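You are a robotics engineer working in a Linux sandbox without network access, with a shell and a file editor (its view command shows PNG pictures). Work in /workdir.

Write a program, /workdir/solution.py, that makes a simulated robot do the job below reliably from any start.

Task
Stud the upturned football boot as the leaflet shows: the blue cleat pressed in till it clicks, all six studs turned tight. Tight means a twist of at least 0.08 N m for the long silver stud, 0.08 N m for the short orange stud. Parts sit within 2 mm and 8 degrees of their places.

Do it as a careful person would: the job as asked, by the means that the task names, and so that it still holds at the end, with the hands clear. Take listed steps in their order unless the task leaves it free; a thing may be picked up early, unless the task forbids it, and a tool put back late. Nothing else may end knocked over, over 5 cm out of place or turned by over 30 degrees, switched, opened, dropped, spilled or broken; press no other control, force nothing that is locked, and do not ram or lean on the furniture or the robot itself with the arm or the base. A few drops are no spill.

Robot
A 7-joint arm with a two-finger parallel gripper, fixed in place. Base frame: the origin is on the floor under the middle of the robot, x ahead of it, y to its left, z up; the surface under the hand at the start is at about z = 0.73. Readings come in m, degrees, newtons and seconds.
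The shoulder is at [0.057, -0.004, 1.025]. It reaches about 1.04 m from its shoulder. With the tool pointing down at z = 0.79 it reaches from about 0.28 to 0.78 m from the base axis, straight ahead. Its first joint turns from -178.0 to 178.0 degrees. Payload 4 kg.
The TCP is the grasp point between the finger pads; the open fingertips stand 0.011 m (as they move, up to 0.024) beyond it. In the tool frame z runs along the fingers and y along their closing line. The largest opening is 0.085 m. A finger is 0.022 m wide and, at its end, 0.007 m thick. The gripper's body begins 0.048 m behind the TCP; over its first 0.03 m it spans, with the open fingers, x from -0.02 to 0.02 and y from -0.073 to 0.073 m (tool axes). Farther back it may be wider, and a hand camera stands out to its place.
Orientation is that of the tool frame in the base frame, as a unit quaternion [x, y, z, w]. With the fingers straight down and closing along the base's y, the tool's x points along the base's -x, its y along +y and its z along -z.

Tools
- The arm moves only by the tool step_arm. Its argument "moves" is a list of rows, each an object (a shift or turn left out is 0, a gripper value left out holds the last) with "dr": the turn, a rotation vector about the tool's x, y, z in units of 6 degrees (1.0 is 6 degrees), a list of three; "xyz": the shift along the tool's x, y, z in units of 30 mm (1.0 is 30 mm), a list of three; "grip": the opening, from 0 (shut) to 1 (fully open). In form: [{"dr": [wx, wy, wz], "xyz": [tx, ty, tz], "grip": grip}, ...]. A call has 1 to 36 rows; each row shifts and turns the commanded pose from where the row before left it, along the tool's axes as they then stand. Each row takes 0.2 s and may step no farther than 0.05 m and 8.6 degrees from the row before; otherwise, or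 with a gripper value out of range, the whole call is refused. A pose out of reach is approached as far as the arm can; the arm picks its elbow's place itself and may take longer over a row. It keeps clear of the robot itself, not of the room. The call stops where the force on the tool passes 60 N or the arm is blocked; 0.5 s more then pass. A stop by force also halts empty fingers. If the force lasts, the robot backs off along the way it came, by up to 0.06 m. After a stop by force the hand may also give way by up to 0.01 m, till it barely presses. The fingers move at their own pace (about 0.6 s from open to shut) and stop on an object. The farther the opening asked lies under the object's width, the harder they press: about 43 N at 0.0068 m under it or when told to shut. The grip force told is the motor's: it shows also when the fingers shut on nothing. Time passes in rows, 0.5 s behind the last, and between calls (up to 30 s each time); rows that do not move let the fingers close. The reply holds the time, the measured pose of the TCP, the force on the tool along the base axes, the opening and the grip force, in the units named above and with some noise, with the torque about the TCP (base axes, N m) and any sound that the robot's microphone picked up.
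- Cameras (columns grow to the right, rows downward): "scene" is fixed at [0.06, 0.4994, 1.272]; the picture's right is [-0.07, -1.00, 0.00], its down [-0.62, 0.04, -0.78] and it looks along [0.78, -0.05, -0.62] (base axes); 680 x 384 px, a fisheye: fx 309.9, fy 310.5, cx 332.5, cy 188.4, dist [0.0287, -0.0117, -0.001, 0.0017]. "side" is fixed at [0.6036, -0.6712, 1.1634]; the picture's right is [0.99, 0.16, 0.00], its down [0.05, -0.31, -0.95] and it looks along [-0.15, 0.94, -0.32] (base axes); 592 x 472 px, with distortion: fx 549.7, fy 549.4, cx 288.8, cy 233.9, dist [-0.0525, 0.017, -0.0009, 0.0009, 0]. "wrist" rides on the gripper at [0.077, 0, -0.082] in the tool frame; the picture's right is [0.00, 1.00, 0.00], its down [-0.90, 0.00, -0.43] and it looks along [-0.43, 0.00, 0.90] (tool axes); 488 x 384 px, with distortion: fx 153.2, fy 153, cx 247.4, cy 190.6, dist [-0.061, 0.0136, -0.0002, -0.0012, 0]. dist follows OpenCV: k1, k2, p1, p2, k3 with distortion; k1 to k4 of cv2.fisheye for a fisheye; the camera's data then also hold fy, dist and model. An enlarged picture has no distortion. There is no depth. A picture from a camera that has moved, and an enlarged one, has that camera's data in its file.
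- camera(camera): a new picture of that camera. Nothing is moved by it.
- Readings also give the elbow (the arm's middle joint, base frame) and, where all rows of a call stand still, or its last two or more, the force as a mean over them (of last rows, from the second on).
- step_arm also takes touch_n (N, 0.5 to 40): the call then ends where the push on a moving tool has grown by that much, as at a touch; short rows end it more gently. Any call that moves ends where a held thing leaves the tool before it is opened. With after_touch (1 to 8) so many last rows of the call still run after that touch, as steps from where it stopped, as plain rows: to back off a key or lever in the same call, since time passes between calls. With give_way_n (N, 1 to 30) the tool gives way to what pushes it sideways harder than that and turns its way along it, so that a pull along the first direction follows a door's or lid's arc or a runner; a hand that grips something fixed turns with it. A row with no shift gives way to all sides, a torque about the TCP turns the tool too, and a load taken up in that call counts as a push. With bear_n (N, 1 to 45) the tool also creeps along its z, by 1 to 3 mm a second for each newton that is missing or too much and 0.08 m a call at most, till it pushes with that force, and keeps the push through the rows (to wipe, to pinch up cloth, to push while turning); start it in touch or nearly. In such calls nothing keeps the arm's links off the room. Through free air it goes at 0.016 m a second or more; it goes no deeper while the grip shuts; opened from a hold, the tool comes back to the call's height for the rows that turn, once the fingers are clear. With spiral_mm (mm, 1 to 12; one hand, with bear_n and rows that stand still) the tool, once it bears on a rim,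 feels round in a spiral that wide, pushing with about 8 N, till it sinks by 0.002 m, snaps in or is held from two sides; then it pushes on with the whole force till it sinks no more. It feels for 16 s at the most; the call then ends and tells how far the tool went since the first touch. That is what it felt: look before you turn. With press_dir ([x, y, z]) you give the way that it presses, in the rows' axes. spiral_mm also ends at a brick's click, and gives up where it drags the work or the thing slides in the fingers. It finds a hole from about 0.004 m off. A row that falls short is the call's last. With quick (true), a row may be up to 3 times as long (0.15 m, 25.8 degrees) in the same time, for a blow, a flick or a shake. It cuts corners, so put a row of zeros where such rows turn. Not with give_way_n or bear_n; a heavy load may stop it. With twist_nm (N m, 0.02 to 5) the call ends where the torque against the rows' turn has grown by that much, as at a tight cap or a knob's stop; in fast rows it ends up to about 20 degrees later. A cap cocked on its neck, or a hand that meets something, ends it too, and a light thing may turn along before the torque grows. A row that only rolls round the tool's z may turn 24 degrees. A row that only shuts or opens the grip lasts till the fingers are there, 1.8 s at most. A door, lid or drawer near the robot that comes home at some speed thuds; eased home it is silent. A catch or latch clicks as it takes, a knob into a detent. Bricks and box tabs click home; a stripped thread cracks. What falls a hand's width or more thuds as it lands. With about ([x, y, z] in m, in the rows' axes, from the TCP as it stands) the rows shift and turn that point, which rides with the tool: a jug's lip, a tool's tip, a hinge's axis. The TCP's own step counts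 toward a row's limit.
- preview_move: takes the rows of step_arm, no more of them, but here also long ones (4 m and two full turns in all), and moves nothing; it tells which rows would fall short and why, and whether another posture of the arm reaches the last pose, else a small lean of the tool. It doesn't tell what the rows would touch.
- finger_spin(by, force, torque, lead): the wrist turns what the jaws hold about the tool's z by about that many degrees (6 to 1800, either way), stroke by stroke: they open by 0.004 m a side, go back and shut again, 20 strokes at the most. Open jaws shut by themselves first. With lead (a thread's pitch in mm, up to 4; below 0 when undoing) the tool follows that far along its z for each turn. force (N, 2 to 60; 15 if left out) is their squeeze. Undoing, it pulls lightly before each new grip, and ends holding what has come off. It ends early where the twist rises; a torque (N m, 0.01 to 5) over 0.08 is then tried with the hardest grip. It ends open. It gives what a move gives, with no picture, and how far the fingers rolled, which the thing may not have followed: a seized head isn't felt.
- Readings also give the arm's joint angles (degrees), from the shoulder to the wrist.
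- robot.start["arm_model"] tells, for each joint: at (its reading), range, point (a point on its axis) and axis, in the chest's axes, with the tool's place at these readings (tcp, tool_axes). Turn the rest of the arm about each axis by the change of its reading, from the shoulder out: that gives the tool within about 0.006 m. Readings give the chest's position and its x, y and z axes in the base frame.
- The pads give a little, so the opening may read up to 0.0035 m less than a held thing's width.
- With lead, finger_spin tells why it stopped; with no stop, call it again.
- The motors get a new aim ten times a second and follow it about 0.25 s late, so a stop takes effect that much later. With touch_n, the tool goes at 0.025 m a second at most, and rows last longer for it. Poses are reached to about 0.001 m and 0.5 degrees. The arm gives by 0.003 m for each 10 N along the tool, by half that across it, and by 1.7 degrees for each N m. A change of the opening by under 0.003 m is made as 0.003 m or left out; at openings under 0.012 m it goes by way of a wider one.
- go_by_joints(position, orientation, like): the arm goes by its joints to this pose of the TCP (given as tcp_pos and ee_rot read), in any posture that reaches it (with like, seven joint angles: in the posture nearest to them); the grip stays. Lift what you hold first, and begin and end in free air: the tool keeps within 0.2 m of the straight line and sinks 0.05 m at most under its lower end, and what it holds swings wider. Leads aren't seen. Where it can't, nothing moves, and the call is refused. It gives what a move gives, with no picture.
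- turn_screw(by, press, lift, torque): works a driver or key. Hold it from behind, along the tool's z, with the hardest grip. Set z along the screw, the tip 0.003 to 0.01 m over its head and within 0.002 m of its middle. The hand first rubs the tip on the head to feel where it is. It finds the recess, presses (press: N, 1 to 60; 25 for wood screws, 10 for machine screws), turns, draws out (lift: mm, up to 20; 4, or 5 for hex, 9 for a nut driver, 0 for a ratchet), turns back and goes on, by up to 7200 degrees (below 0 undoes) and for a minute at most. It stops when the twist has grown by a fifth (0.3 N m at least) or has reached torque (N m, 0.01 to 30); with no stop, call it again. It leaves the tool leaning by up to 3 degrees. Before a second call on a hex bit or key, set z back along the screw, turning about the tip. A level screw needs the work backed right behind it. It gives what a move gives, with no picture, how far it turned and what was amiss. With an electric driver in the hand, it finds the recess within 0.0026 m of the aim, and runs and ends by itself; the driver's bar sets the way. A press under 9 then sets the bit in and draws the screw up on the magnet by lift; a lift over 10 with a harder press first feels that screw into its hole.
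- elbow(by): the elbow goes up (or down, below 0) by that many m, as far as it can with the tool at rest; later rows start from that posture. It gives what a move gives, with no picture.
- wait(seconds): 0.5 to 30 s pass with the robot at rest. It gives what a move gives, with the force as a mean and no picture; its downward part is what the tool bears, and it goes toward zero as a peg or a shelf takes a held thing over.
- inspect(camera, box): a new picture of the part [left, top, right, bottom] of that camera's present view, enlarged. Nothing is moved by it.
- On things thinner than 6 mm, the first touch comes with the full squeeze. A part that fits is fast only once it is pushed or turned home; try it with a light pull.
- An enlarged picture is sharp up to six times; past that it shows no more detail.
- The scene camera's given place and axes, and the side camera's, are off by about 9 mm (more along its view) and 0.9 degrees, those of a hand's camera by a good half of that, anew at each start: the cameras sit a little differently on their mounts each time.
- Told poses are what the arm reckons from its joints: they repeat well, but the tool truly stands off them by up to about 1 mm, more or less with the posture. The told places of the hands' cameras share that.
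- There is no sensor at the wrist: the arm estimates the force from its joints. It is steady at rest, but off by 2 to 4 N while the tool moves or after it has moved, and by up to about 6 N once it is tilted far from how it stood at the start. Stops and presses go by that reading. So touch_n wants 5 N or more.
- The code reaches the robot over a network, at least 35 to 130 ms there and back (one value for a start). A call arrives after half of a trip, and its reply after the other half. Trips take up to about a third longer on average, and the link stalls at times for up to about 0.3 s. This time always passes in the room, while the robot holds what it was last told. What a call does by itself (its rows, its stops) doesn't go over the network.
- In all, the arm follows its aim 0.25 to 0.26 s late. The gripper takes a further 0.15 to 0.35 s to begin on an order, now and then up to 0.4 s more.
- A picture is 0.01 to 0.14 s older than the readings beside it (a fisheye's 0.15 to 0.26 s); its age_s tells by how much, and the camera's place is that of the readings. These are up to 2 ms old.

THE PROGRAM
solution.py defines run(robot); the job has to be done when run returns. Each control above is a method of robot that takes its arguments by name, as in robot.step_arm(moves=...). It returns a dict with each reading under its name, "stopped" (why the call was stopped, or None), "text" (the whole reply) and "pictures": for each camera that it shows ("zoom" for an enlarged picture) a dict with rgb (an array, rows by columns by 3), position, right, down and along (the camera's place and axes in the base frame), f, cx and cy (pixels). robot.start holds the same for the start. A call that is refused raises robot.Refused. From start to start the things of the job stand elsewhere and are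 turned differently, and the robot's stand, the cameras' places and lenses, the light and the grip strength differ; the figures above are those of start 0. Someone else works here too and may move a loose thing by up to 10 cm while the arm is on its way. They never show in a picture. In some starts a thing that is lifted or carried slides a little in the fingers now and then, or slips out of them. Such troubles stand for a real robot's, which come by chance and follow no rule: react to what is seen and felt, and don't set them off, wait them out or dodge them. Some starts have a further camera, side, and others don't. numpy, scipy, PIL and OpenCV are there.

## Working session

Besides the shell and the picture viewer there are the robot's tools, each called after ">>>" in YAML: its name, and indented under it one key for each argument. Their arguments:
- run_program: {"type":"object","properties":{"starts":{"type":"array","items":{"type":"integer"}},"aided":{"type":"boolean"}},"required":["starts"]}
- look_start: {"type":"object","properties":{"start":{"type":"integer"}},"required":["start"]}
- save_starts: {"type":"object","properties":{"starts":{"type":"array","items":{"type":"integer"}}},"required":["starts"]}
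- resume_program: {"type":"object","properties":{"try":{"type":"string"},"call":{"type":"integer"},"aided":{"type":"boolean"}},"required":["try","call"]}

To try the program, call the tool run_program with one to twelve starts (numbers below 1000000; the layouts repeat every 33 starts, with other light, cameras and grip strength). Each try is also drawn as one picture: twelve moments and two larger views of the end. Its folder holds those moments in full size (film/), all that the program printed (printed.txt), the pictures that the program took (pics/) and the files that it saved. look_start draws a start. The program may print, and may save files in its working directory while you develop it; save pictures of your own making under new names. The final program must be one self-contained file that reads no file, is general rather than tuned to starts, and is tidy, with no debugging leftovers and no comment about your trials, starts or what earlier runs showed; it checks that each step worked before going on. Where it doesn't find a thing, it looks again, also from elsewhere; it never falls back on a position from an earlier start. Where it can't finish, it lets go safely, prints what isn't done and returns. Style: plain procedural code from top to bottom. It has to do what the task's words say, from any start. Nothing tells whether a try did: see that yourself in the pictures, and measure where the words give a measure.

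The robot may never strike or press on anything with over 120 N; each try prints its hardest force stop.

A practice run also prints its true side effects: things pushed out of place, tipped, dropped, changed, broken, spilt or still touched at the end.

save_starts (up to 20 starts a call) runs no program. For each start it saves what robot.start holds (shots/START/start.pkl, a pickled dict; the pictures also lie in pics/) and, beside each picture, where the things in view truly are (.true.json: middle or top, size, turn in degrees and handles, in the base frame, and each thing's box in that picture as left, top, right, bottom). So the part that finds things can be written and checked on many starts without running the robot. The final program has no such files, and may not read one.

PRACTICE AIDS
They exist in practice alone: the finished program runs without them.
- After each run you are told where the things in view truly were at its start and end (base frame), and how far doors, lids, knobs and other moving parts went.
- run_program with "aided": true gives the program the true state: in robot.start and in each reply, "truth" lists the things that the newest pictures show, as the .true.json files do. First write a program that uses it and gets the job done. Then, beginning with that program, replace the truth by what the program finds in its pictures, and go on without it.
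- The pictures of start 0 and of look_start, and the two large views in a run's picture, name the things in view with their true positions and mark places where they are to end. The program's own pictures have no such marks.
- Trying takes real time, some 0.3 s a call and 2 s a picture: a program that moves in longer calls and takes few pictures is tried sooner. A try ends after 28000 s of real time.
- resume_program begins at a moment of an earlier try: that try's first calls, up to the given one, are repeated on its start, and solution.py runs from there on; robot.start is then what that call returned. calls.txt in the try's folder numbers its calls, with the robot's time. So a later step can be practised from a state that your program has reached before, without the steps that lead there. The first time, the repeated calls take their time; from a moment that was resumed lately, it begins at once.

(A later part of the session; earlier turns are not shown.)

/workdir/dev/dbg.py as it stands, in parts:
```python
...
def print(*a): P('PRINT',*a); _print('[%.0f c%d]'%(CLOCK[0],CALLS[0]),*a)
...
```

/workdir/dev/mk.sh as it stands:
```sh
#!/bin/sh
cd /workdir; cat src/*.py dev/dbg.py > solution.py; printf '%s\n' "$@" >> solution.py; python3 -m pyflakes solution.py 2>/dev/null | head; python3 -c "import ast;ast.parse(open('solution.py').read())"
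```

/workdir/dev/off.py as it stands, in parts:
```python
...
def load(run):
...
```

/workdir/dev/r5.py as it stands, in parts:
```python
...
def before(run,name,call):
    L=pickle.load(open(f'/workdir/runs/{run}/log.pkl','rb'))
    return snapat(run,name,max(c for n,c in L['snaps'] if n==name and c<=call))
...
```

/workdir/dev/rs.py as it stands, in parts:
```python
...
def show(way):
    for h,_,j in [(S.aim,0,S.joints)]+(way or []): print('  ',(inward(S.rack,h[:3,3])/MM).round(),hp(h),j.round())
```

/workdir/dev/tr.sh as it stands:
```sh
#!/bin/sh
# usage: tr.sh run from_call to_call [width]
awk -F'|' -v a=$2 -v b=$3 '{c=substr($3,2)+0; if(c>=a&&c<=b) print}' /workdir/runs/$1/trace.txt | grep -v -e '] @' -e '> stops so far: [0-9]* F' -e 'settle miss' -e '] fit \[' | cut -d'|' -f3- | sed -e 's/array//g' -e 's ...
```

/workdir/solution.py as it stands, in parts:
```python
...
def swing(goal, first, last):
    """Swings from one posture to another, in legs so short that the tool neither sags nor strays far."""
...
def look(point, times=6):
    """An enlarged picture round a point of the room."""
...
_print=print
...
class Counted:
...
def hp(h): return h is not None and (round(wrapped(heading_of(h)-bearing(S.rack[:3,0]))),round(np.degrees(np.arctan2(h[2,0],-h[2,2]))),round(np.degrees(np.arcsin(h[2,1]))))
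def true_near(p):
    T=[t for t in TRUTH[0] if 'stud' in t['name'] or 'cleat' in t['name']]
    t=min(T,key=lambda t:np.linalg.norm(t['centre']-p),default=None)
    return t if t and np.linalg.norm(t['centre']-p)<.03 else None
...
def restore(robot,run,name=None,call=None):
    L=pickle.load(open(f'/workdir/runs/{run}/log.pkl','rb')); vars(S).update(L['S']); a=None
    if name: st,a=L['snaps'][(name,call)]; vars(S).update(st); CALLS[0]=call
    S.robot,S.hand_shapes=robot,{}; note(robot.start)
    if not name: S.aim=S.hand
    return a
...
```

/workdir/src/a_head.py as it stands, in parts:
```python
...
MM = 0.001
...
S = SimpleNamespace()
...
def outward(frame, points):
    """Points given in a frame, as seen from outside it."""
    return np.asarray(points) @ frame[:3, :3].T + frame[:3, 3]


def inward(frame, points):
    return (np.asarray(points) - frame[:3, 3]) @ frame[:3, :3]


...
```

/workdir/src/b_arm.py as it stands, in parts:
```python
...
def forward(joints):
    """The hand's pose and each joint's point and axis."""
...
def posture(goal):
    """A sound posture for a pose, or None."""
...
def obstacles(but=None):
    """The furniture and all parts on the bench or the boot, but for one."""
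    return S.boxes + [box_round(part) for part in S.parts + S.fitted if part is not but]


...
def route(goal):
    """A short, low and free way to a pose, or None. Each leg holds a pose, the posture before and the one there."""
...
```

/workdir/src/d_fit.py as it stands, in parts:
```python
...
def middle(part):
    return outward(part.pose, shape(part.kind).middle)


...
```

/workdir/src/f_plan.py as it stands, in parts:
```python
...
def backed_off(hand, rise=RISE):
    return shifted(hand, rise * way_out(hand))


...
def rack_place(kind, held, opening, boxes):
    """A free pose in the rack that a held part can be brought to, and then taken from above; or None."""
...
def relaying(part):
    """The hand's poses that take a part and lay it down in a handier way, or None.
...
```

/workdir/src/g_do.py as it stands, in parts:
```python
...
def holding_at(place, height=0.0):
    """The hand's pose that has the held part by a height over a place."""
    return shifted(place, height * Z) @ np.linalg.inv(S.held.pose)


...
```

>>> run_program:
  starts: [19,21,22,23,25,26,61,29,30,31,48,65]
  aided: true

```text
start 19: the program ran to its end; ended at 3735 s after 1499 calls; force stops 0; side effects: none; picture: runs/025_start19/film.png
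truly, at the start (base frame, m): blue centre cleat middle [0.586, 0.254, 0.736], turned -55.0 degrees; long silver stud middle [0.395, 0.391, 0.738], turned -48.0 degrees; long silver stud middle [0.455, 0.253, 0.738], turned 56.0 degrees; short orange stud middle [0.467, 0.348, 0.738], turned 25.0 degrees; short orange stud middle [0.506, 0.517, 0.738], turned 30.0 degrees; short orange stud middle [0.518, 0.476, 0.738], turned 5.0 degrees; short orange stud middle [0.392, 0.487, 0.738], turned 130.0 degrees; worn heel tip middle [0.493, 0.022, 0.87], turned 0.0 degrees; worn heel tip middle [0.493, -0.082, 0.87], turned 0.0 degrees; black heel tip middle [0.481, 0.14, 0.745], turned 0.0 degrees; black heel tip middle [0.547, 0.14, 0.745], turned 0.0 degrees; yellow tray middle [0.515, -0.23, 0.744], turned -90.0 degrees
truly, at the end (base frame, m): blue centre cleat middle [0.594, 0.367, 0.866], turned 90.0 degrees; long silver stud middle [0.616, 0.518, 0.874], turned 160.0 degrees; long silver stud middle [0.573, 0.518, 0.874], turned 100.0 degrees; short orange stud middle [0.567, 0.398, 0.872], turned -10.0 degrees; short orange stud middle [0.615, 0.332, 0.872], turned 80.0 degrees; short orange stud middle [0.597, 0.327, 0.751], turned -99.0 degrees; short orange stud middle [0.625, 0.398, 0.872], turned 40.0 degrees
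[610 c341] Setback: the short orange stud has slid too far in the fingers.
[872 c464] Setback: the arm was stopped on its way: the held thing left the tool; the commanded pose is now the measured one.
[1354 c769] Setback: no loose short orange stud was found.
[1533 c900] Setback: the hand cannot get at a short orange stud.
[1983 c1012] Setback: the hand cannot get at a short orange stud.
[2344 c1129] Setback: the hand cannot get at a short orange stud.
[2740 c1241] Setback: the hand cannot get at a short orange stud.
[3165 c1352] Setback: the hand cannot get at a short orange stud.
[3440 c1425] Setback: the hand cannot get at a short orange stud.
[3697 c1493] Setback: the hand cannot get at a short orange stud.
[3735 c1499] Not done, still to be fitted: short orange stud.
end t=3735 real=5557 calls=1499 views=763 fitted=6

start 21: the program ran to its end; ended at 1388 s after 797 calls; force stops 0; side effects: none; picture: runs/025_start21/film.png
truly, at the start (base frame, m): blue centre cleat middle [0.676, 0.053, 0.736], turned 133.0 degrees; long silver stud middle [0.77, -0.095, 0.738], turned 150.0 degrees; long silver stud middle [0.717, -0.165, 0.738], turned 82.0 degrees; short orange stud middle [0.55, 0.117, 0.738], turned -113.0 degrees; short orange stud middle [0.709, -0.005, 0.738], turned -71.0 degrees; short orange stud middle [0.649, 0.094, 0.738], turned -76.0 degrees; short orange stud middle [0.552, 0.015, 0.738], turned 40.0 degrees
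truly, at the end (base frame, m): blue centre cleat middle [0.762, 0.078, 0.866], turned 134.0 degrees; long silver stud middle [0.671, 0.201, 0.874], turned 125.0 degrees; long silver stud middle [0.64, 0.17, 0.874], turned 105.0 degrees; short orange stud middle [0.768, 0.036, 0.872], turned 175.0 degrees; short orange stud middle [0.801, 0.069, 0.872], turned 175.0 degrees; short orange stud middle [0.72, 0.081, 0.872], turned 105.0 degrees; short orange stud middle [0.761, 0.122, 0.872], turned 165.0 degrees; black heel tip middle [0.842, -0.162, 0.745], turned 45.0 degrees; black heel tip middle [0.889, -0.115, 0.745], turned 45.0 degrees
[95 c65] Setback: the fingers missed the blue cleat.
[246 c179] Setback: no loose blue cleat was found.
[1388 c797] The cleat is in and all six studs are tight.
end t=1388 real=2206 calls=797 views=259 fitted=7

start 22: the program ran to its end; ended at 996 s after 566 calls; force stops 0; side effects: none; picture: runs/025_start22/film.png
truly, at the start (base frame, m): blue centre cleat middle [0.42, 0.117, 0.736], turned 174.0 degrees; long silver stud middle [0.583, 0.052, 0.738], turned -42.0 degrees; long silver stud middle [0.454, 0.023, 0.738], turned -40.0 degrees; short orange stud middle [0.54, -0.041, 0.738], turned -129.0 degrees; short orange stud middle [0.533, 0.063, 0.738], turned 138.0 degrees; short orange stud middle [0.688, -0.196, 0.738], turned 121.0 degrees; short orange stud middle [0.642, -0.015, 0.738], turned 118.0 degrees
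truly, at the end (base frame, m): blue centre cleat middle [0.726, 0.043, 0.866], turned 135.0 degrees; long silver stud middle [0.605, 0.135, 0.874], turned 105.0 degrees; long silver stud middle [0.636, 0.166, 0.874], turned -175.0 degrees; short orange stud middle [0.685, 0.046, 0.872], turned 112.0 degrees; short orange stud middle [0.733, 0.0, 0.872], turned 105.0 degrees; short orange stud middle [0.726, 0.087, 0.872], turned 175.0 degrees; short orange stud middle [0.766, 0.034, 0.872], turned 155.0 degrees; black heel tip middle [0.807, -0.197, 0.745], turned 45.0 degrees; black heel tip middle [0.853, -0.151, 0.745], turned 45.0 degrees; worn heel tip middle [0.898, -0.273, 0.87], turned 45.0 degrees
[996 c566] The cleat is in and all six studs are tight.
end t=996 real=1533 calls=566 views=149 fitted=7

start 23: the program ran to its end; ended at 1194 s after 720 calls; force stops 0; side effects: none; picture: runs/025_start23/film.png
truly, at the start (base frame, m): blue centre cleat middle [0.642, -0.083, 0.736], turned 127.0 degrees; long silver stud middle [0.437, 0.163, 0.738], turned -20.0 degrees; long silver stud middle [0.334, 0.135, 0.738], turned 111.0 degrees; short orange stud middle [0.447, 0.11, 0.738], turned -153.0 degrees; short orange stud middle [0.58, -0.176, 0.738], turned 110.0 degrees; short orange stud middle [0.593, -0.056, 0.738], turned 52.0 degrees; short orange stud middle [0.526, -0.103, 0.738], turned 171.0 degrees; boot leaflet middle [0.297, 0.383, 0.863], turned -46.0 degrees
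truly, at the end (base frame, m): blue centre cleat middle [0.62, 0.078, 0.866], turned 135.0 degrees; long silver stud middle [0.499, 0.17, 0.874], turned 103.0 degrees; long silver stud middle [0.529, 0.201, 0.874], turned -175.0 degrees; short orange stud middle [0.579, 0.081, 0.872], turned 105.0 degrees; short orange stud middle [0.62, 0.122, 0.872], turned 175.0 degrees; short orange stud middle [0.66, 0.069, 0.872], turned -175.0 degrees; short orange stud middle [0.627, 0.036, 0.872], turned 105.0 degrees; black heel tip middle [0.701, -0.162, 0.745], turned 45.0 degrees; black heel tip middle [0.747, -0.115, 0.745], turned 45.0 degrees
[240 c175] Setback: the long silver stud has slid too far in the fingers.
[622 c412] Setback: the short orange stud has slid too far in the fingers.
[1194 c720] The cleat is in and all six studs are tight.
end t=1194 real=1856 calls=720 views=230 fitted=7

start 25: the program ran to its end; ended at 1247 s after 687 calls; force stops 0; side effects: none; picture: runs/025_start25/film.png
truly, at the start (base frame, m): blue centre cleat middle [0.721, -0.008, 0.736], turned 65.0 degrees; long silver stud middle [0.652, 0.115, 0.738], turned 101.0 degrees; long silver stud middle [0.598, 0.041, 0.738], turned -101.0 degrees; short orange stud middle [0.6, 0.143, 0.738], turned 134.0 degrees; short orange stud middle [0.441, 0.286, 0.738], turned 80.0 degrees; short orange stud middle [0.417, 0.234, 0.738], turned 65.0 degrees; short orange stud middle [0.57, 0.159, 0.738], turned 117.0 degrees
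truly, at the end (base frame, m): blue centre cleat middle [0.727, 0.184, 0.866], turned 135.0 degrees; long silver stud middle [0.636, 0.307, 0.874], turned 155.0 degrees; long silver stud middle [0.605, 0.277, 0.874], turned 105.0 degrees; short orange stud middle [0.766, 0.175, 0.872], turned 175.0 degrees; short orange stud middle [0.685, 0.187, 0.872], turned 105.0 degrees; short orange stud middle [0.726, 0.228, 0.872], turned 165.0 degrees; short orange stud middle [0.733, 0.142, 0.872], turned 165.0 degrees; black heel tip middle [0.807, -0.056, 0.745], turned 45.0 degrees; black heel tip middle [0.853, -0.009, 0.745], turned 45.0 degrees; worn heel tip middle [0.898, -0.131, 0.87], turned 45.0 degrees
[284 c167] Setback: the long silver stud has slid too far in the fingers.
[636 c364] Setback: the short orange stud has slid too far in the fingers.
[1247 c687] The cleat is in and all six studs are tight.
end t=1247 real=1878 calls=687 views=168 fitted=7

start 26: the program ran to its end; ended at 2642 s after 865 calls; force stops 0; side effects: fb cleat on the floor; picture: runs/025_start26/film.png
truly, at the start (base frame, m): blue centre cleat middle [0.654, -0.017, 0.736], turned 176.0 degrees; long silver stud middle [0.468, 0.038, 0.738], turned 121.0 degrees; long silver stud middle [0.526, 0.086, 0.738], turned 69.0 degrees; short orange stud middle [0.583, 0.048, 0.738], turned -148.0 degrees; short orange stud middle [0.396, 0.125, 0.738], turned 84.0 degrees; short orange stud middle [0.369, 0.17, 0.738], turned 104.0 degrees; short orange stud middle [0.623, -0.135, 0.738], turned -29.0 degrees; boot leaflet middle [0.387, 0.384, 0.863], turned -50.0 degrees
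truly, at the end (base frame, m): blue centre cleat middle [1.095, -0.659, 0.01], turned 76.0 degrees; long silver stud middle [0.468, 0.038, 0.738], turned 121.0 degrees; long silver stud middle [0.526, 0.086, 0.738], turned 69.0 degrees; short orange stud middle [0.583, 0.048, 0.738], turned -148.0 degrees; short orange stud middle [0.396, 0.125, 0.738], turned 84.0 degrees; short orange stud middle [0.369, 0.17, 0.738], turned 104.0 degrees; short orange stud middle [0.623, -0.135, 0.738], turned -29.0 degrees; black heel tip middle [0.771, -0.162, 0.745], turned 45.0 degrees; black heel tip middle [0.818, -0.115, 0.745], turned 45.0 degrees; worn heel tip middle [0.863, -0.237, 0.87], turned 45.0 degrees
[145 c87] Setback: the arm was stopped on its way: the held thing left the tool; the commanded pose is now the measured one.
[292 c197] Setback: no loose blue cleat was found.
[700 c306] Setback: no loose blue cleat was found.
[1049 c412] Setback: no loose blue cleat was found.
[1485 c523] Setback: no loose blue cleat was found.
[1874 c631] Setback: no loose blue cleat was found.
[2222 c736] Setback: no loose blue cleat was found.
[2610 c859] Setback: no loose blue cleat was found.
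[2642 c865] Not done, still to be fitted: blue cleat, long silver stud, long silver stud, short orange stud, short orange stud, short orange stud, short orange stud.
end t=2642 real=4449 calls=865 views=538 fitted=0

start 61: the program ran to its end; ended at 991 s after 594 calls; force stops 0; side effects: none; picture: runs/025_start61/film.png
truly, at the start (base frame, m): blue centre cleat middle [0.47, -0.405, 0.736], turned -33.0 degrees; long silver stud middle [0.351, -0.408, 0.738], turned 141.0 degrees; long silver stud middle [0.461, -0.281, 0.738], turned -152.0 degrees; short orange stud middle [0.449, -0.351, 0.738], turned 157.0 degrees; short orange stud middle [0.338, -0.443, 0.738], turned 103.0 degrees; short orange stud middle [0.348, -0.241, 0.738], turned -175.0 degrees; short orange stud middle [0.431, -0.159, 0.738], turned -142.0 degrees; boot leaflet middle [0.559, 0.01, 0.863], turned -90.0 degrees
truly, at the end (base frame, m): blue centre cleat middle [0.544, -0.433, 0.866], turned 90.0 degrees; long silver stud middle [0.567, -0.282, 0.874], turned 85.0 degrees; long silver stud middle [0.523, -0.282, 0.874], turned 60.0 degrees; short orange stud middle [0.518, -0.468, 0.872], turned 60.0 degrees; short orange stud middle [0.565, -0.468, 0.872], turned 101.0 degrees; short orange stud middle [0.575, -0.401, 0.872], turned 130.0 degrees; short orange stud middle [0.517, -0.402, 0.872], turned 60.0 degrees; black heel tip middle [0.431, -0.66, 0.745], turned 0.0 degrees; black heel tip middle [0.497, -0.66, 0.745], turned 0.0 degrees; worn heel tip middle [0.443, -0.778, 0.87], turned 0.0 degrees
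[991 c594] The cleat is in and all six studs are tight.
end t=991 real=1548 calls=594 views=170 fitted=7

start 29: the program ran to its end; ended at 1169 s after 629 calls; force stops 0; side effects: none; picture: runs/025_start29/film.png
truly, at the start (base frame, m): blue centre cleat middle [0.525, 0.25, 0.736], turned 131.0 degrees; long silver stud middle [0.586, 0.184, 0.738], turned -123.0 degrees; long silver stud middle [0.6, 0.147, 0.738], turned -78.0 degrees; short orange stud middle [0.67, -0.037, 0.738], turned -34.0 degrees; short orange stud middle [0.702, 0.036, 0.738], turned 91.0 degrees; short orange stud middle [0.45, 0.19, 0.738], turned 171.0 degrees; short orange stud middle [0.481, 0.171, 0.739], turned -119.0 degrees
truly, at the end (base frame, m): blue centre cleat middle [0.727, 0.184, 0.866], turned 135.0 degrees; long silver stud middle [0.605, 0.277, 0.874], turned 93.0 degrees; long silver stud middle [0.636, 0.307, 0.874], turned 124.0 degrees; short orange stud middle [0.726, 0.228, 0.872], turned 164.0 degrees; short orange stud middle [0.733, 0.142, 0.872], turned 165.0 degrees; short orange stud middle [0.685, 0.187, 0.872], turned 104.0 degrees; short orange stud middle [0.766, 0.175, 0.872], turned 174.0 degrees; black heel tip middle [0.807, -0.056, 0.745], turned 45.0 degrees; black heel tip middle [0.853, -0.009, 0.745], turned 45.0 degrees
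[988 c537] Setback: the fingers met something on their way down.
[1169 c629] The cleat is in and all six studs are tight.
end t=1169 real=1814 calls=629 views=148 fitted=7

start 30: the program ran to its end; ended at 1162 s after 669 calls; force stops 0; side effects: none; picture: runs/025_start30/film.png
truly, at the start (base frame, m): blue centre cleat middle [0.487, 0.137, 0.736], turned 105.0 degrees; long silver stud middle [0.645, 0.019, 0.738], turned -31.0 degrees; long silver stud middle [0.602, 0.066, 0.738], turned -127.0 degrees; short orange stud middle [0.345, 0.2, 0.738], turned 96.0 degrees; short orange stud middle [0.624, -0.098, 0.738], turned 52.0 degrees; short orange stud middle [0.392, 0.178, 0.738], turned 157.0 degrees; short orange stud middle [0.592, 0.024, 0.738], turned -167.0 degrees; boot leaflet middle [0.336, 0.437, 0.863], turned -45.0 degrees
truly, at the end (base frame, m): blue centre cleat middle [0.656, 0.114, 0.866], turned 135.0 degrees; long silver stud middle [0.565, 0.236, 0.874], turned 126.0 degrees; long silver stud middle [0.534, 0.206, 0.874], turned 105.0 degrees; short orange stud middle [0.655, 0.158, 0.872], turned 175.0 degrees; short orange stud middle [0.614, 0.117, 0.872], turned 105.0 degrees; short orange stud middle [0.662, 0.071, 0.872], turned 105.0 degrees; short orange stud middle [0.695, 0.104, 0.872], turned 126.0 degrees; black heel tip middle [0.736, -0.127, 0.745], turned 45.0 degrees; black heel tip middle [0.783, -0.08, 0.745], turned 45.0 degrees
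[582 c345] Setback: the short orange stud is not where it was seen.
[875 c517] Setback: the short orange stud sits askew in the fingers.
[1162 c669] The cleat is in and all six studs are tight.
end t=1162 real=1793 calls=669 views=184 fitted=7

start 31: the program ran to its end; ended at 973 s after 601 calls; force stops 0; side effects: none; picture: runs/025_start31/film.png
truly, at the start (base frame, m): blue centre cleat middle [0.542, 0.155, 0.736], turned 0.0 degrees; long silver stud middle [0.407, 0.249, 0.738], turned 101.0 degrees; long silver stud middle [0.521, 0.215, 0.738], turned -101.0 degrees; short orange stud middle [0.325, 0.231, 0.738], turned -8.0 degrees; short orange stud middle [0.599, 0.118, 0.738], turned -126.0 degrees; short orange stud middle [0.607, -0.032, 0.738], turned -57.0 degrees; short orange stud middle [0.653, -0.026, 0.738], turned 69.0 degrees; boot leaflet middle [0.369, 0.481, 0.863], turned -43.0 degrees
truly, at the end (base frame, m): blue centre cleat middle [0.656, 0.184, 0.866], turned 135.0 degrees; long silver stud middle [0.565, 0.307, 0.874], turned 156.0 degrees; long silver stud middle [0.534, 0.277, 0.874], turned 175.0 degrees; short orange stud middle [0.695, 0.175, 0.872], turned -175.0 degrees; short orange stud middle [0.662, 0.142, 0.872], turned 93.0 degrees; short orange stud middle [0.655, 0.229, 0.872], turned 175.0 degrees; short orange stud middle [0.614, 0.188, 0.872], turned 106.0 degrees; black heel tip middle [0.736, -0.056, 0.745], turned 45.0 degrees; black heel tip middle [0.783, -0.009, 0.745], turned 45.0 degrees; worn heel tip middle [0.828, -0.131, 0.87], turned 45.0 degrees
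[338 c219] Setback: the long silver stud is not where it was seen.
[973 c601] The cleat is in and all six studs are tight.
end t=973 real=1563 calls=601 views=191 fitted=7

start 48: the program ran to its end; ended at 1202 s after 682 calls; force stops 0; side effects: none; picture: runs/025_start48/film.png
truly, at the start (base frame, m): blue centre cleat middle [0.461, 0.031, 0.736], turned -151.0 degrees; long silver stud middle [0.567, -0.062, 0.738], turned 133.0 degrees; long silver stud middle [0.514, 0.137, 0.738], turned -103.0 degrees; short orange stud middle [0.591, 0.088, 0.738], turned 128.0 degrees; short orange stud middle [0.354, 0.139, 0.738], turned 47.0 degrees; short orange stud middle [0.538, 0.097, 0.738], turned -74.0 degrees; short orange stud middle [0.64, -0.144, 0.738], turned 150.0 degrees
truly, at the end (base frame, m): blue centre cleat middle [0.656, 0.114, 0.866], turned 135.0 degrees; long silver stud middle [0.565, 0.236, 0.874], turned 126.0 degrees; long silver stud middle [0.534, 0.206, 0.874], turned 115.0 degrees; short orange stud middle [0.614, 0.117, 0.872], turned 105.0 degrees; short orange stud middle [0.695, 0.104, 0.872], turned 125.0 degrees; short orange stud middle [0.662, 0.071, 0.872], turned 105.0 degrees; short orange stud middle [0.655, 0.158, 0.872], turned -125.0 degrees; black heel tip middle [0.736, -0.127, 0.745], turned 45.0 degrees; black heel tip middle [0.783, -0.08, 0.745], turned 45.0 degrees
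[1202 c682] The cleat is in and all six studs are tight.
end t=1202 real=1922 calls=682 views=184 fitted=7

start 65: the program ran to its end; ended at 1225 s after 657 calls; force stops 0; side effects: none; picture: runs/025_start65/film.png
truly, at the start (base frame, m): blue centre cleat middle [0.431, -0.537, 0.736], turned -122.0 degrees; long silver stud middle [0.425, -0.577, 0.738], turned -128.0 degrees; long silver stud middle [0.361, -0.54, 0.738], turned -144.0 degrees; short orange stud middle [0.246, -0.576, 0.738], turned -124.0 degrees; short orange stud middle [0.187, -0.564, 0.738], turned 35.0 degrees; short orange stud middle [0.45, -0.499, 0.738], turned 156.0 degrees; short orange stud middle [0.273, -0.576, 0.738], turned -133.0 degrees
truly, at the end (base frame, m): blue centre cleat middle [0.217, -0.644, 0.866], turned 0.0 degrees; long silver stud middle [0.368, -0.624, 0.874], turned 30.0 degrees; long silver stud middle [0.368, -0.667, 0.874], turned 40.0 degrees; short orange stud middle [0.182, -0.665, 0.872], turned -10.0 degrees; short orange stud middle [0.248, -0.675, 0.872], turned 10.0 degrees; short orange stud middle [0.248, -0.617, 0.872], turned 2.0 degrees; short orange stud middle [0.182, -0.618, 0.872], turned 175.0 degrees; black heel tip middle [-0.01, -0.531, 0.745], turned -90.0 degrees; black heel tip middle [-0.01, -0.597, 0.745], turned -90.0 degrees
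[1225 c657] The cleat is in and all six studs are tight.
end t=1225 real=1935 calls=657 views=172 fitted=7
```

```bash
cd /workdir; grep -H -e 'left the tool' -e 'slipped out' -e thud runs/0{18,19,2}*/trace.txt | cut -c1-230; echo; sh dev/tr.sh 025_start26 55 100 220; echo; sh dev/tr.sh 025_start19 430 480 220
```

```text
runs/022_start14/trace.txt:[ 883| 614|c299|v124]    > heard: thud | stopped in row 9: the held thing left the tool; the commanded pose is now the measured one F [2.2, 1.0, -0.1]
runs/022_start14/trace.txt:[ 883| 614|c299|v124] PRINT Setback: the arm was stopped on its way: stopped in row 9: the held thing left the tool; the commanded pose is now the measured one.
runs/022_start24/trace.txt:[ 870| 675|c418|v141]    > stopped in row 1: the held thing left the tool; the commanded pose is now the measured one F [0.0, -1.2, 0.0]
runs/022_start24/trace.txt:[ 925| 722|c450|v155]    > stopped in row 1: the held thing left the tool; the commanded pose is now the measured one F [1.2, -1.4, -0.9]
runs/022_start24/trace.txt:[1030| 804|c507|v179]    > stopped in row 1: the held thing left the tool; the commanded pose is now the measured one F [-1.1, -0.6, 0.3]
runs/024_start48/trace.txt:[1071| 688|c427|v137]    > heard: thud | stopped in row 19: the held thing left the tool; the commanded pose is now the measured one F [-0.3, 2.5, 0.0]
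runs/024_start48/trace.txt:[1071| 688|c427|v137] PRINT Setback: the arm was stopped on its way: stopped in row 19: the held thing left the tool; the commanded pose is now the measured one.
runs/024_start48/trace.txt:[1072| 689|c428|v137]    > heard: thud F [-0.3, 2.5, 0.0]
runs/025_start19/trace.txt:[1404| 872|c464|v143]    > heard: thud | stopped: the held thing left the tool; the commanded pose is now the measured one F [0.5, 0.4, -0.8]
runs/025_start19/trace.txt:[1404| 872|c464|v143] PRINT Setback: the arm was stopped on its way: the held thing left the tool; the commanded pose is now the measured one.
runs/025_start26/trace.txt:[ 259| 145|c87|v42]    > stopped: the held thing left the tool; the commanded pose is now the measured one F [-0.9, -0.8, 0.7]
runs/025_start26/trace.txt:[ 259| 145|c87|v42] PRINT Setback: the arm was stopped on its way: the held thing left the tool; the commanded pose is now the measured one.
runs/025_start26/trace.txt:[ 260| 146|c88|v42]    > heard: thud, thud F [-1.4, -1.2, 0.3]

c57|v35] identify silver [-158. -67. -8.] None TRUE None
c58|v36] identify orange [-236. -5. -8.] o(-234.2,-6.1,-8.0)t90b150/1.18 TRUE ('orange', ([-0.51, -0.39, 0.33]), 90)
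c59|v37] identify silver [-255. -67. -8.] None TRUE None
c60|v38] identify silver [-156. 147. -8.] None TRUE None
c60|v38] survey c(99.1,63.7,-10.2)t90b130/1.47 o(-183.9,-18.8,-8.0)t90b130/1.31 o(160.4,-42.0,-8.0)t90b16/1.25 o(-234.2,-6.1,-8.0)t90b150/1.18 s(-70.7,-29.5,-8.0)t90b165/1.03 s(-63.8,45.5,-8.0)t90b113/1.01 o(3.0,59.3,-8.
c60|v38] move relay c(99.1,63.7,-10.2)t90b130/1.47 (-49, -16, 0) (65, -16, 0) [176.61 31.72 -11.47]
c64|v39] identify cleat [ 99. 64. -10.] c(99.1,63.6,-10.2)t90b130/1.60 TRUE ('centre', ([-0.75, -0.05, 0.15]), 90)
c68|v39] pick None w20.9
c76|v40] identify cleat [180. 39. -10.] c(180.4,39.0,-10.2)t90b-114/1.35 TRUE ('centre', ([0.29, 0.01, 0.15]), 90)
c76|v40] move take c(180.4,39.0,-10.2)t90b-114/1.35 (-115, -8, 0) False False
c80|v41] identify cleat [180. 39. -10.] c(180.0,38.6,-10.2)t90b-114/1.45 TRUE ('centre', ([-0.23, 0.01, 0.15]), 90)
c84|v41] pick None w20.9
c86|v42] held w20.9 prior [-11.54 0. -1.25] a82 fit [-11.7 0.05 -1.38] a82 1.37 free [-11.78 0.05 -1.44] a83 1.53 TRUE (([-12.34, 0.25, -1.4 ]), 90, 90)
c87|v42] > stopped: the held thing left the tool; the commanded pose is now the measured one F [-0.9, -0.8, 0.7]
c87|v42] PRINT Setback: the arm was stopped on its way: the held thing left the tool; the commanded pose is now the measured one.
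c88|v42] > heard: thud, thud F [-1.4, -1.2, 0.3]
c95|v43] leaflet 0.73 [-164.57 43.87 -14.33]
c97|v45] identify orange [163. -41. -8.] o(160.7,-41.7,-8.0)t90b16/1.24 TRUE ('orange', ([-0.7 , -0.08, 0.33]), 90)
c98|v46] identify orange [ 3. 58. -8.] o(3.2,59.6,-8.0)t90b-102/1.00 TRUE ('orange', ([-0.3 , 0.02, 0.33]), 90)
c99|v47] identify orange [-185. -16. -8.] o(-183.8,-18.5,-8.0)t90b129/1.35 TRUE ('orange', ([-0.7 , 0.12, 0.33]), 90)
c100|v48] identify silver [-52. -68. -8.] None TRUE None

c431|v130] touch 0.34 off [0.32 0.23] (-80, 0, 0)
c434|v130] touch -1.20 off [-0.13 0.09] (-80, 0, 0)
c440|v131] standing 1.61 [-0.6 -0.1 5. ] 10 {'name': 'short orange stud', 'centre': [0.625, 0.398, 0.872], 'size': [0.016, 0.018, 0.02], 'yaw': 40.0, 'tilt': 0, 'foot_top_z': [0.862, 0.882]}
c440|v131] work namespace(heading=110, lean=0, stroke=120, seat=([0.57, 0.4 , 0.86]), turned=None)
c444|v132] leaflet 0.66 [-166.19 70.96 -13.91]
c446|v134] identify silver [157. -68. -8.] None TRUE None
c447|v135] identify orange [76. 29. -8.] o(77.8,30.2,-8.0)t90b115/1.33 TRUE ('orange', ([-0.94, -0.92, -0.09]), 90)
c448|v136] identify silver [ 75. -68. -8.] None TRUE None
c449|v137] identify orange [-50. 83. -8.] o(-50.1,80.7,-8.0)t90b95/1.35 TRUE ('orange', ([-0.64, -1.32, -0.09]), 90)
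c450|v138] identify orange [-92. 70. -8.] o(-91.0,69.1,-8.0)t90b120/1.33 TRUE ('orange', ([ 0.06, -1.32, -0.09]), 90)
c451|v139] identify silver [-158. 145. -8.] None TRUE None
c452|v140] identify silver [-143. 140. -8.] None TRUE None
c453|v141] identify silver [104. 101. -8.] None TRUE None
c454|v142] identify silver [-128. 108. -8.] None TRUE None
c454|v142] survey o(-50.1,80.7,-8.0)t90b95/1.35 o(77.8,30.2,-8.0)t90b115/1.33 o(-91.0,69.1,-8.0)t90b120/1.33
c454|v142] move relay o(-50.1,80.7,-8.0)t90b95/1.35 (-85, -24, 0) (80, -24, 0) [184.79 37.82 -10.03]
c458|v143] identify orange [-50. 81. -8.] o(-51.6,81.1,-8.0)t90b95/1.65 TRUE ('orange', ([-0.23, 0.18, -0.09]), 90)
c462|v143] pick None w18.5
c464|v143] > heard: thud | stopped: the held thing left the tool; the commanded pose is now the measured one F [0.5, 0.4, -0.8]
c464|v143] PRINT Setback: the arm was stopped on its way: the held thing left the tool; the commanded pose is now the measured one.
c472|v144] leaflet 0.66 [-166.19 70.96 -13.91]
c474|v146] identify silver [159. -68. -8.] None TRUE None
c475|v147] identify orange [76. 29. -8.] o(78.2,30.2,-8.0)t90b115/1.32 TRUE ('orange', ([-0.94, -1.32, -0.09]), 90)
c476|v148] identify silver [ 77. -68. -8.] None TRUE None
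c477|v149] identify orange [-91. 70. -8.] o(-90.5,69.1,-8.0)t90b120/1.30 TRUE ('orange', ([ 0.06, -1.82, -0.09]), 90)
c478|v150] identify silver [-157. 146. -8.] None TRUE None
c479|v151] identify silver [-143. 139. -8.] None TRUE None
c480|v152] identify silver [104. 101. -8.] None TRUE None
```

```bash
cd /workdir; ls runs/025_start26 runs/025_start26/film | head -40; sed -n 76,90p runs/025_start26/calls.txt | cut -c1-330; echo; sed -n 458,467p runs/025_start19/calls.txt | cut -c1-330; cat dev/rs.py dev/r5.py
```

```text
runs/025_start26:
calls.txt
film
film.png
log.pkl
pics
printed.txt
solution.py
trace.txt

runs/025_start26/film:
00_0s.png
01_61s.png
02_117s.png
03_199s.png
04_317s.png
05_562s.png
06_892s.png
07_1124s.png
08_1411s.png
09_1759s.png
10_2174s.png
11_2642s.png
76 113.1 s inspect
77 116.7 s step_arm
78 126.1 s go_by_joints
79 126.9 s step_arm
80 126.9 s inspect
81 129.5 s step_arm
82 131.4 s step_arm
83 132.4 s step_arm
84 134.1 s step_arm
85 134.9 s step_arm
86 134.9 s inspect
87 144.7 s go_by_joints
88 145.5 s step_arm
89 146.9 s step_arm
90 148.8 s step_arm

458 855.3 s inspect
459 857.7 s step_arm
460 859.6 s step_arm
461 860.8 s step_arm
462 862.7 s step_arm
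463 869.6 s go_by_joints
464 872.5 s go_by_joints
465 873.3 s step_arm
466 874.7 s step_arm
467 876.5 s step_arm
__name__='x'
exec(open('/workdir/dev/sim.py').read())
def snapat(run,name,call):
    L=pickle.load(open(f'/workdir/runs/{run}/log.pkl','rb')); vars(S).clear(); vars(S).update(L['S']); st,a=L['snaps'][(name,call)]; vars(S).update(st); S.hand_shapes={}; return a
def hp(h): return (round(wrapped(heading_of(h)-bearing(S.rack[:3,0]))),round(np.degrees(np.arctan2(h[2,0],-h[2,2]))),round(np.degrees(np.arcsin(h[2,1]))))
def show(way):
    for h,_,j in [(S.aim,0,S.joints)]+(way or []): print('  ',(inward(S.rack,h[:3,3])/MM).round(),hp(h),j.round())
exec(open('/workdir/dev/rs.py').read())
def before(run,name,call):
    L=pickle.load(open(f'/workdir/runs/{run}/log.pkl','rb'))
    return snapat(run,name,max(c for n,c in L['snaps'] if n==name and c<=call))
def why(h,w,boxes):
    pts,want=hand_shape(w); g=np.array([gaps(outward(h,pts),[b])-want for b in boxes]); b,p=np.unravel_index(g.argmin(),g.shape)
    return 'room %.1f box %d pt %s'%(g.min()/MM,b,(pts[p]/MM).round())
if len(sys.argv)>1:
  for run,call in (('024_start48',426),('024_start46',571),('023_start20',514)):
    part,hand,op=before(run,'come_to',call)
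    first,put=relaying(part); print(run,hp(first),hp(put))
    S.parts=[p for p in S.parts if p is not part]; S.held=SimpleNamespace(kind=part.kind,pose=np.linalg.inv(first)@part.pose)
    S.aim=S.hand=backed_off(first); S.joints=posture(S.aim); S.width=.02
    way=route(backed_off(put)); show(way)
    def swing(g,j):
        print('    swing',(inward(S.rack,g[:3,3])/MM).round(),hp(g),j.round(),'turn',np.linalg.norm(turn_between(S.aim,g)).round(),'line room',[round(hand_room(blend(S.aim,g,s),.02,obstacles())/MM) for s in np.linspace(0,1,9)]); S.aim=g
    for leg in way: sweep(*leg)
```

View /workdir/runs/025_start19/film.png

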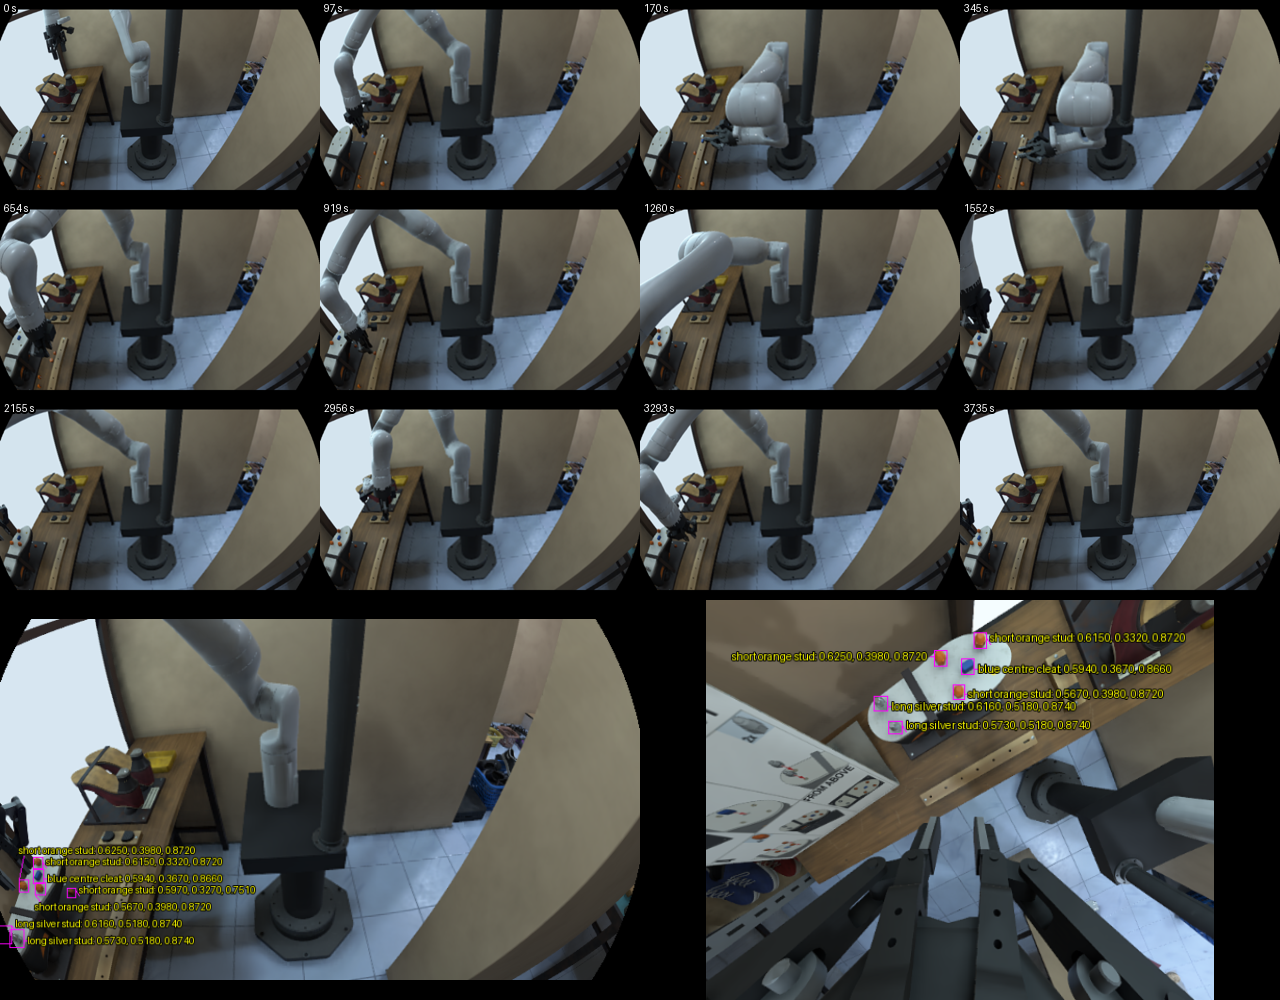

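```bash
cd /workdir; export OMP_NUM_THREADS=1; cat > dev/r6.py <<'EOF'
import sys; args=sys.argv[1:]; sys.argv=sys.argv[:1]
exec(open('/workdir/dev/r5.py').read())
def path(way):
    for g,a,b in way:
        print('   leg',(b-a).round(),[tuple((inward(S.rack,outward(forward(j)[0],middle(S.held)))/MM).round().astype(int).tolist()) for j in np.linspace(a,b,7)])
part,hand,op=before('025_start26','come_to',80)
S.parts=[p for p in S.parts if p is not part]; S.held=SimpleNamespace(kind=part.kind,pose=np.linalg.inv(hand)@part.pose)
S.aim=S.hand=backed_off(hand); S.joints=posture(S.aim); S.width=.0209
pl=rack_place(part.kind,S.held.pose,.026,obstacles()); way=route(holding_at(pl,.026)); show(way); path(way)
print('ended',inward(S.rack,[1.095,-.659,.01])/MM)
part,hand,op=before('025_start19','come_to',460)
first,put=relaying(part)
S.parts=[p for p in S.parts if p is not part]; S.held=SimpleNamespace(kind=part.kind,pose=np.linalg.inv(hand)@part.pose)
S.aim=S.hand=backed_off(hand); S.joints=posture(S.aim); S.width=.0185
way=route(backed_off(put)); show(way); path(way)
print('ended',inward(S.rack,[.597,.327,.751])/MM)
EOF
python3 dev/r6.py; sh dev/tr.sh 025_start19 880 905 220; grep -c 'held w' runs/02[3-5]*/trace.txt
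```

```text
   [175.  27.  22.] (-115, -8, 0) [ -11.   52.   -0.   74.   -5.   47. -146.]
   [147.  80. 159.] (52, 60, -19) [-20.  38.  -1. 120.  48. -45. -39.]
   [138.   3.  40.] (90, 82, 0) [-41.  74.   3.  94.  88. -84. -12.]
   leg [ -9. -14.  -0.  46.  53. -93. 106.] [(179, 37, 25), (225, 12, 26), (254, 2, 39), (262, 7, 59), (246, 26, 84), (205, 51, 114), (140, 76, 150)]
   leg [-21.  36.   4. -26.  40. -39.  27.] [(140, 76, 150), (159, 77, 134), (171, 73, 115), (174, 62, 93), (169, 47, 71), (157, 26, 49), (138, 0, 28)]
ended [ 865.47  -77.3  -736.33]
   [-50.  74.  25.] (-85, -24, 0) [ 57.  51.   3.  81.  29.  35. 107.]
   [ 68.  30. 104.] (175, -8, 2) [46. 44.  0. 74.  7. 67. 36.]
   [186.  45.  64.] (80, -24, 0) [ 21.  52.  -1.  71. -12.  78. -27.]
   [186.  45.  25.] (80, -24, 0) [ 21.  55.  -1.  73. -12.  74. -26.]
   leg [-11.  -7.  -2.  -7. -21.  32. -72.] [(-49, 73, 27), (-24, 76, 38), (-1, 73, 50), (20, 67, 62), (39, 57, 75), (55, 45, 90), (68, 30, 106)]
   leg [-25.   8.  -1.  -3. -19.  11. -62.] [(68, 30, 106), (92, 35, 96), (114, 38, 87), (134, 40, 79), (153, 42, 73), (170, 44, 69), (186, 46, 66)]
   leg [-0.  3. -0.  1. -0. -4.  1.] [(186, 46, 66), (186, 46, 60), (186, 47, 53), (186, 47, 46), (186, 47, 40), (186, 46, 33), (186, 46, 27)]
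ended [ 97.07 161.24   5.09]
c881|v352] identify silver [-608. -29. -8.] None TRUE None
c882|v353] identify orange [-608. -15. -8.] o(-612.9,-12.4,-8.0)t90b-107/0.95 TRUE None
c883|v354] identify silver [-449. -72. -8.] None TRUE None
c884|v355] identify silver [-514. 46. -8.] None TRUE None
c885|v356] identify silver [-486. 47. -8.] None TRUE None
c886|v357] identify silver [-640. -60. -8.] None TRUE None
c887|v358] identify silver [-571. 42. -8.] None TRUE None
c888|v359] identify silver [-395. -70. -8.] None TRUE None
c889|v360] identify silver [-343. 53. -8.] None TRUE None
c890|v361] identify silver [-557. -68. -8.] None TRUE None
c890|v361] survey o(-612.9,-12.4,-8.0)t90b-107/0.95
c890|v361] NO MOVE
c900|v362] leaflet 0.80 [-194. 66. -14.]
c900|v362] NO MOVE
c900|v362] PRINT Setback: the hand cannot get at a short orange stud.
runs/023_start14/trace.txt:22
runs/023_start18/trace.txt:21
runs/023_start20/trace.txt:21
runs/023_start24/trace.txt:15
runs/024_start35/trace.txt:19
runs/024_start36/trace.txt:23
runs/024_start38/trace.txt:25
runs/024_start41/trace.txt:21
runs/024_start42/trace.txt:21
runs/024_start43/trace.txt:21
runs/024_start44/trace.txt:21
runs/024_start45/trace.txt:21
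runs/024_start46/trace.txt:21
runs/024_start48/trace.txt:18
runs/024_start50/trace.txt:37
runs/024_start57/trace.txt:18
runs/025_start19/trace.txt:20
runs/025_start21/trace.txt:21
runs/025_start22/trace.txt:21
runs/025_start23/trace.txt:25
runs/025_start25/trace.txt:25
runs/025_start26/trace.txt:1
runs/025_start29/trace.txt:21
runs/025_start30/trace.txt:22
runs/025_start31/trace.txt:21
runs/025_start48/trace.txt:21
runs/025_start61/trace.txt:21
runs/025_start65/trace.txt:20
```

```bash
cd /workdir; export OMP_NUM_THREADS=1; cat > dev/s1.py <<'EOF'
import re,glob,numpy as np
num=lambda s:np.array([float(x) for x in re.findall(r'-?\d+\.?\d*',s)])
for f in sorted(glob.glob('/workdir/runs/02[2-9]*/trace.txt')):
    out=[];last=None;n=0
    for l in open(f):
        c=l.split('|')[2] if l.startswith('[') and l.count('|')>2 else ''
        if '] pick' in l: last=None; n+=1
        if '] move ' in l: mv=l.split('] move ')[1].split()[0]
        if 'left the tool' in l and 'PRINT' in l: out.append('#%d %s DROP %s'%(n,c,mv))
        m=re.search(r'held w(\S+) prior (\[.*?\]) a(\S+) .*TRUE \(array\((\[.*?\])\), (\d+)',l)
        if m:
            pr,tr=num(m[2]),num(m[4]); ref=pr if last is None else last; d=tr-ref
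            if np.linalg.norm(d[[0,2]])>1.9: out.append('#%d %s a%s w%s d(%.1f,%.1f)'%(n,c,m[3],m[1],d[0],d[2]))
            last=tr
    print(f.split('/')[3],n,'; '.join(out))
EOF
python3 dev/s1.py; sh dev/tr.sh 022_start14 280 300 200; sh dev/tr.sh 024_start48 415 428 200
```

```text
022_start14 6 #2 c112 a82 w20.8 d(-2.7,0.4); #6 c299 DROP take
022_start24 8 
022_start27 17 
022_start32 19 
023_start14 17 #2 c100 a15 w20.8 d(-1.9,3.3); #8 c342 a90 w17.5 d(0.1,-2.1)
023_start18 20 
023_start20 18 
023_start24 14 #2 c80 a82 w20.7 d(1.7,-0.8)
024_start35 18 
024_start36 22 #5 c179 a90 w16.0 d(-0.6,-3.9); #10 c338 a0 w16.0 d(-0.2,2.4); #21 c667 a90 w15.6 d(-2.0,-3.7)
024_start38 22 #3 c99 a82 w20.8 d(2.1,-1.1); #3 c105 a82 w20.8 d(-2.0,-1.5); #4 c151 a82 w20.8 d(-2.7,-1.8); #5 c190 a82 w20.8 d(2.7,-2.2); #5 c196 a82 w20.8 d(-2.3,-1.1); #8 c288 a90 w18.5 d(-1.5,-1.8); #11 c672 a90 w18.5 d(-1.7,-1.0); #15 c840 a82 w18.5 d(-2.4,-1.1); #18 c924 a90 w17.9 d(0.9,-2.3); #21 c1002 a90 w18.5 d(-1.8,-1.9)
024_start41 16 
024_start42 17 
024_start43 19 #8 c301 a90 w17.6 d(-1.9,-0.3); #10 c376 a90 w16.0 d(-1.8,-3.3)
024_start44 17 #2 c96 a90 w20.8 d(1.2,1.6); #16 c586 a90 w18.4 d(2.0,0.7)
024_start45 18 
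024_start46 17 
024_start48 18 #12 c427 DROP relay
024_start50 24 #3 c159 a-0 w11.9 d(-0.5,3.8); #4 c214 a-0 w11.9 d(-0.1,2.3); #9 c398 a0 w15.9 d(0.5,2.2); #13 c523 a90 w15.9 d(-0.5,-3.5); #14 c561 a82 w17.5 d(0.0,-2.0)
024_start57 17 
025_start19 20 #2 c87 a90 w20.9 d(1.8,0.7); #5 c180 a90 w16.1 d(1.1,-2.5); #10 c341 a90 w15.6 d(0.3,-4.9); #14 c464 DROP relay; #19 c614 a90 w16.1 d(0.6,-2.8)
025_start21 20 
025_start22 17 #1 c72 a90 w20.7 d(0.1,2.5)
025_start23 19 #3 c175 a90 w16.0 d(-0.5,-3.6); #5 c255 a0 w16.0 d(-2.0,-0.4); #9 c412 a90 w16.0 d(-1.2,-3.5); #12 c518 a82 w17.3 d(-1.0,-2.5)
025_start25 21 #4 c167 a90 w16.1 d(-0.7,-2.5); #10 c364 a90 w16.1 d(0.0,-3.5)
025_start26 2 #2 c87 DROP take
025_start29 19 
025_start30 20 #15 c517 a82 w16.3 d(-1.8,-0.7)
025_start31 16 #1 c73 a82 w20.9 d(-0.5,2.0)
025_start48 21 
025_start61 16 
025_start65 20 
c281|v116] identify cleat [ 56. 153. 127.] c(58.0,153.4,122.8)t90b-90/1.39 TRUE ('centre', ([ 0.44, 1.61, -0.73]), 90)
c282|v117] identify silver [-31. 164. 127.] None TRUE None
c283|v118] identify silver [-29. 125. 127.] None TRUE None
c284|v119] identify orange [ 26. 111. 127.] o(50.3,79.1,-7.1)t105b104/0.81 TRUE None
c285|v120] identify silver [-88. 182. 127.] None TRUE None
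c286|v121] identify silver [-46. 194. 127.] None TRUE None
c287|v122] identify silver [-21. 195. 127.] None TRUE None
c287|v122] survey c(58.0,153.4,122.8)t90b-90/1.39 o(200.0,-44.8,-8.0)t90b-87/1.31 o(-203.4,3.1,-8.0)t90b142/1.24 o(50.0,80.8,-8.0)t90b104/1.18 s(99.6,-41.0,-8.0)t90b-5/1.02 s(-137.5,122.0,-8.0)t90b0/0
c287|v122] move take c(58.0,153.4,122.8)t90b-90/1.39 (-90, -8, 0) False False
c291|v123] identify cleat [ 58. 153. 123.] c(58.3,153.5,122.8)t90b-90/1.22 TRUE ('centre', ([ 0.74, 1.5 , -0.73]), 90)
c295|v123] pick None w20.8
c297|v124] held w20.8 prior [-11.87 0. -1.93] a82 fit [-11.56 -0.26 -1.68] a82 0.99 free [-11.48 -0.26 -1.62] a79 1.18 TRUE (([-10.64, -0.25, -2.64]), 90, 90)
c298|v124] REFUSED go_by_joints it found no way there; nothing moved
c299|v124] > heard: thud | stopped in row 9: the held thing left the tool; the commanded pose is now the measured one F [2.2, 1.0, -0.1]
c299|v124] PRINT Setback: the arm was stopped on its way: stopped in row 9: the held thing left the tool; the commanded pose is now the measured one.
c415|v134] identify silver [-137. -66. -8.] None TRUE None
c416|v135] identify silver [-169. 8. -8.] None TRUE None
c417|v136] identify silver [104. 100. -8.] None TRUE None
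c417|v136] survey o(31.6,93.1,-8.0)t90b173/1.19 o(-172.5,-39.0,-8.0)t90b92/1.13 o(-13.3,62.3,-8.0)t90b-29/0.89
c417|v136] move relay o(31.6,93.1,-8.0)t90b173/1.19 (-86, -32, 0) (-170, -32, 0) [183.95 39.91 -8.67]
c421|v137] identify orange [32. 93. -8.] o(30.8,93.3,-8.0)t90b173/1.41 TRUE ('orange', ([ 0.07, -0.82, -0.02]), 90)
c425|v137] pick None w20.3
c426|v137] REFUSED go_by_joints it found no way there; nothing moved
c427|v137] > heard: thud | stopped in row 19: the held thing left the tool; the commanded pose is now the measured one F [-0.3, 2.5, 0.0]
c427|v137] PRINT Setback: the arm was stopped on its way: stopped in row 19: the held thing left the tool; the commanded pose is now the measured one.
c428|v137] > heard: thud F [-0.3, 2.5, 0.0]
```

```bash
cd /workdir; cat > /tmp/x.py <<'EOF'
def run(robot):
    part,hand,op=restore(robot,'025_start26','come_to',76); S.robot=Counted(robot)
    S.parts=[p for p in S.parts if np.linalg.norm(middle(p)-middle(part))>.001]; S.held=SimpleNamespace(kind=part.kind,pose=np.linalg.inv(hand)@part.pose); S.aim=S.hand
    pl=rack_place(part.kind,S.held.pose,.026,obstacles()); way=route(holding_at(pl,.026))
    for g,a,b in way:
        J=np.linspace(a,b,7)
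        for j0,j1 in zip(J,J[1:]):
            try: swing(forward(j1)[0],j0,j1)
            except RuntimeError as e: _print(e); _print(inward(S.rack,S.hand[:3,3])/MM,hp(S.hand)); return
            look(S.hand[:3,3]); t=true_near(S.hand[:3,3])
            _print(CLOCK[0],(inward(S.rack,S.hand[:3,3])/MM).round(),hp(S.hand),S.width,S.squeeze,t and inward(S.hand,t['centre'])/MM)
EOF
sh dev/mk.sh; cat /tmp/x.py >> solution.py; python3 - <<'EOF'
import pickle
print(list(pickle.load(open('/workdir/runs/025_start26/log.pkl','rb'))['snaps'])[:8])
EOF
```

```text
[('fit_part', 38), ('survey', 38), ('come_to', 60), ('come_to', 76), ('stand_in_rack', 84), ('survey', 91), ('survey', 201), ('survey', 310)]
```

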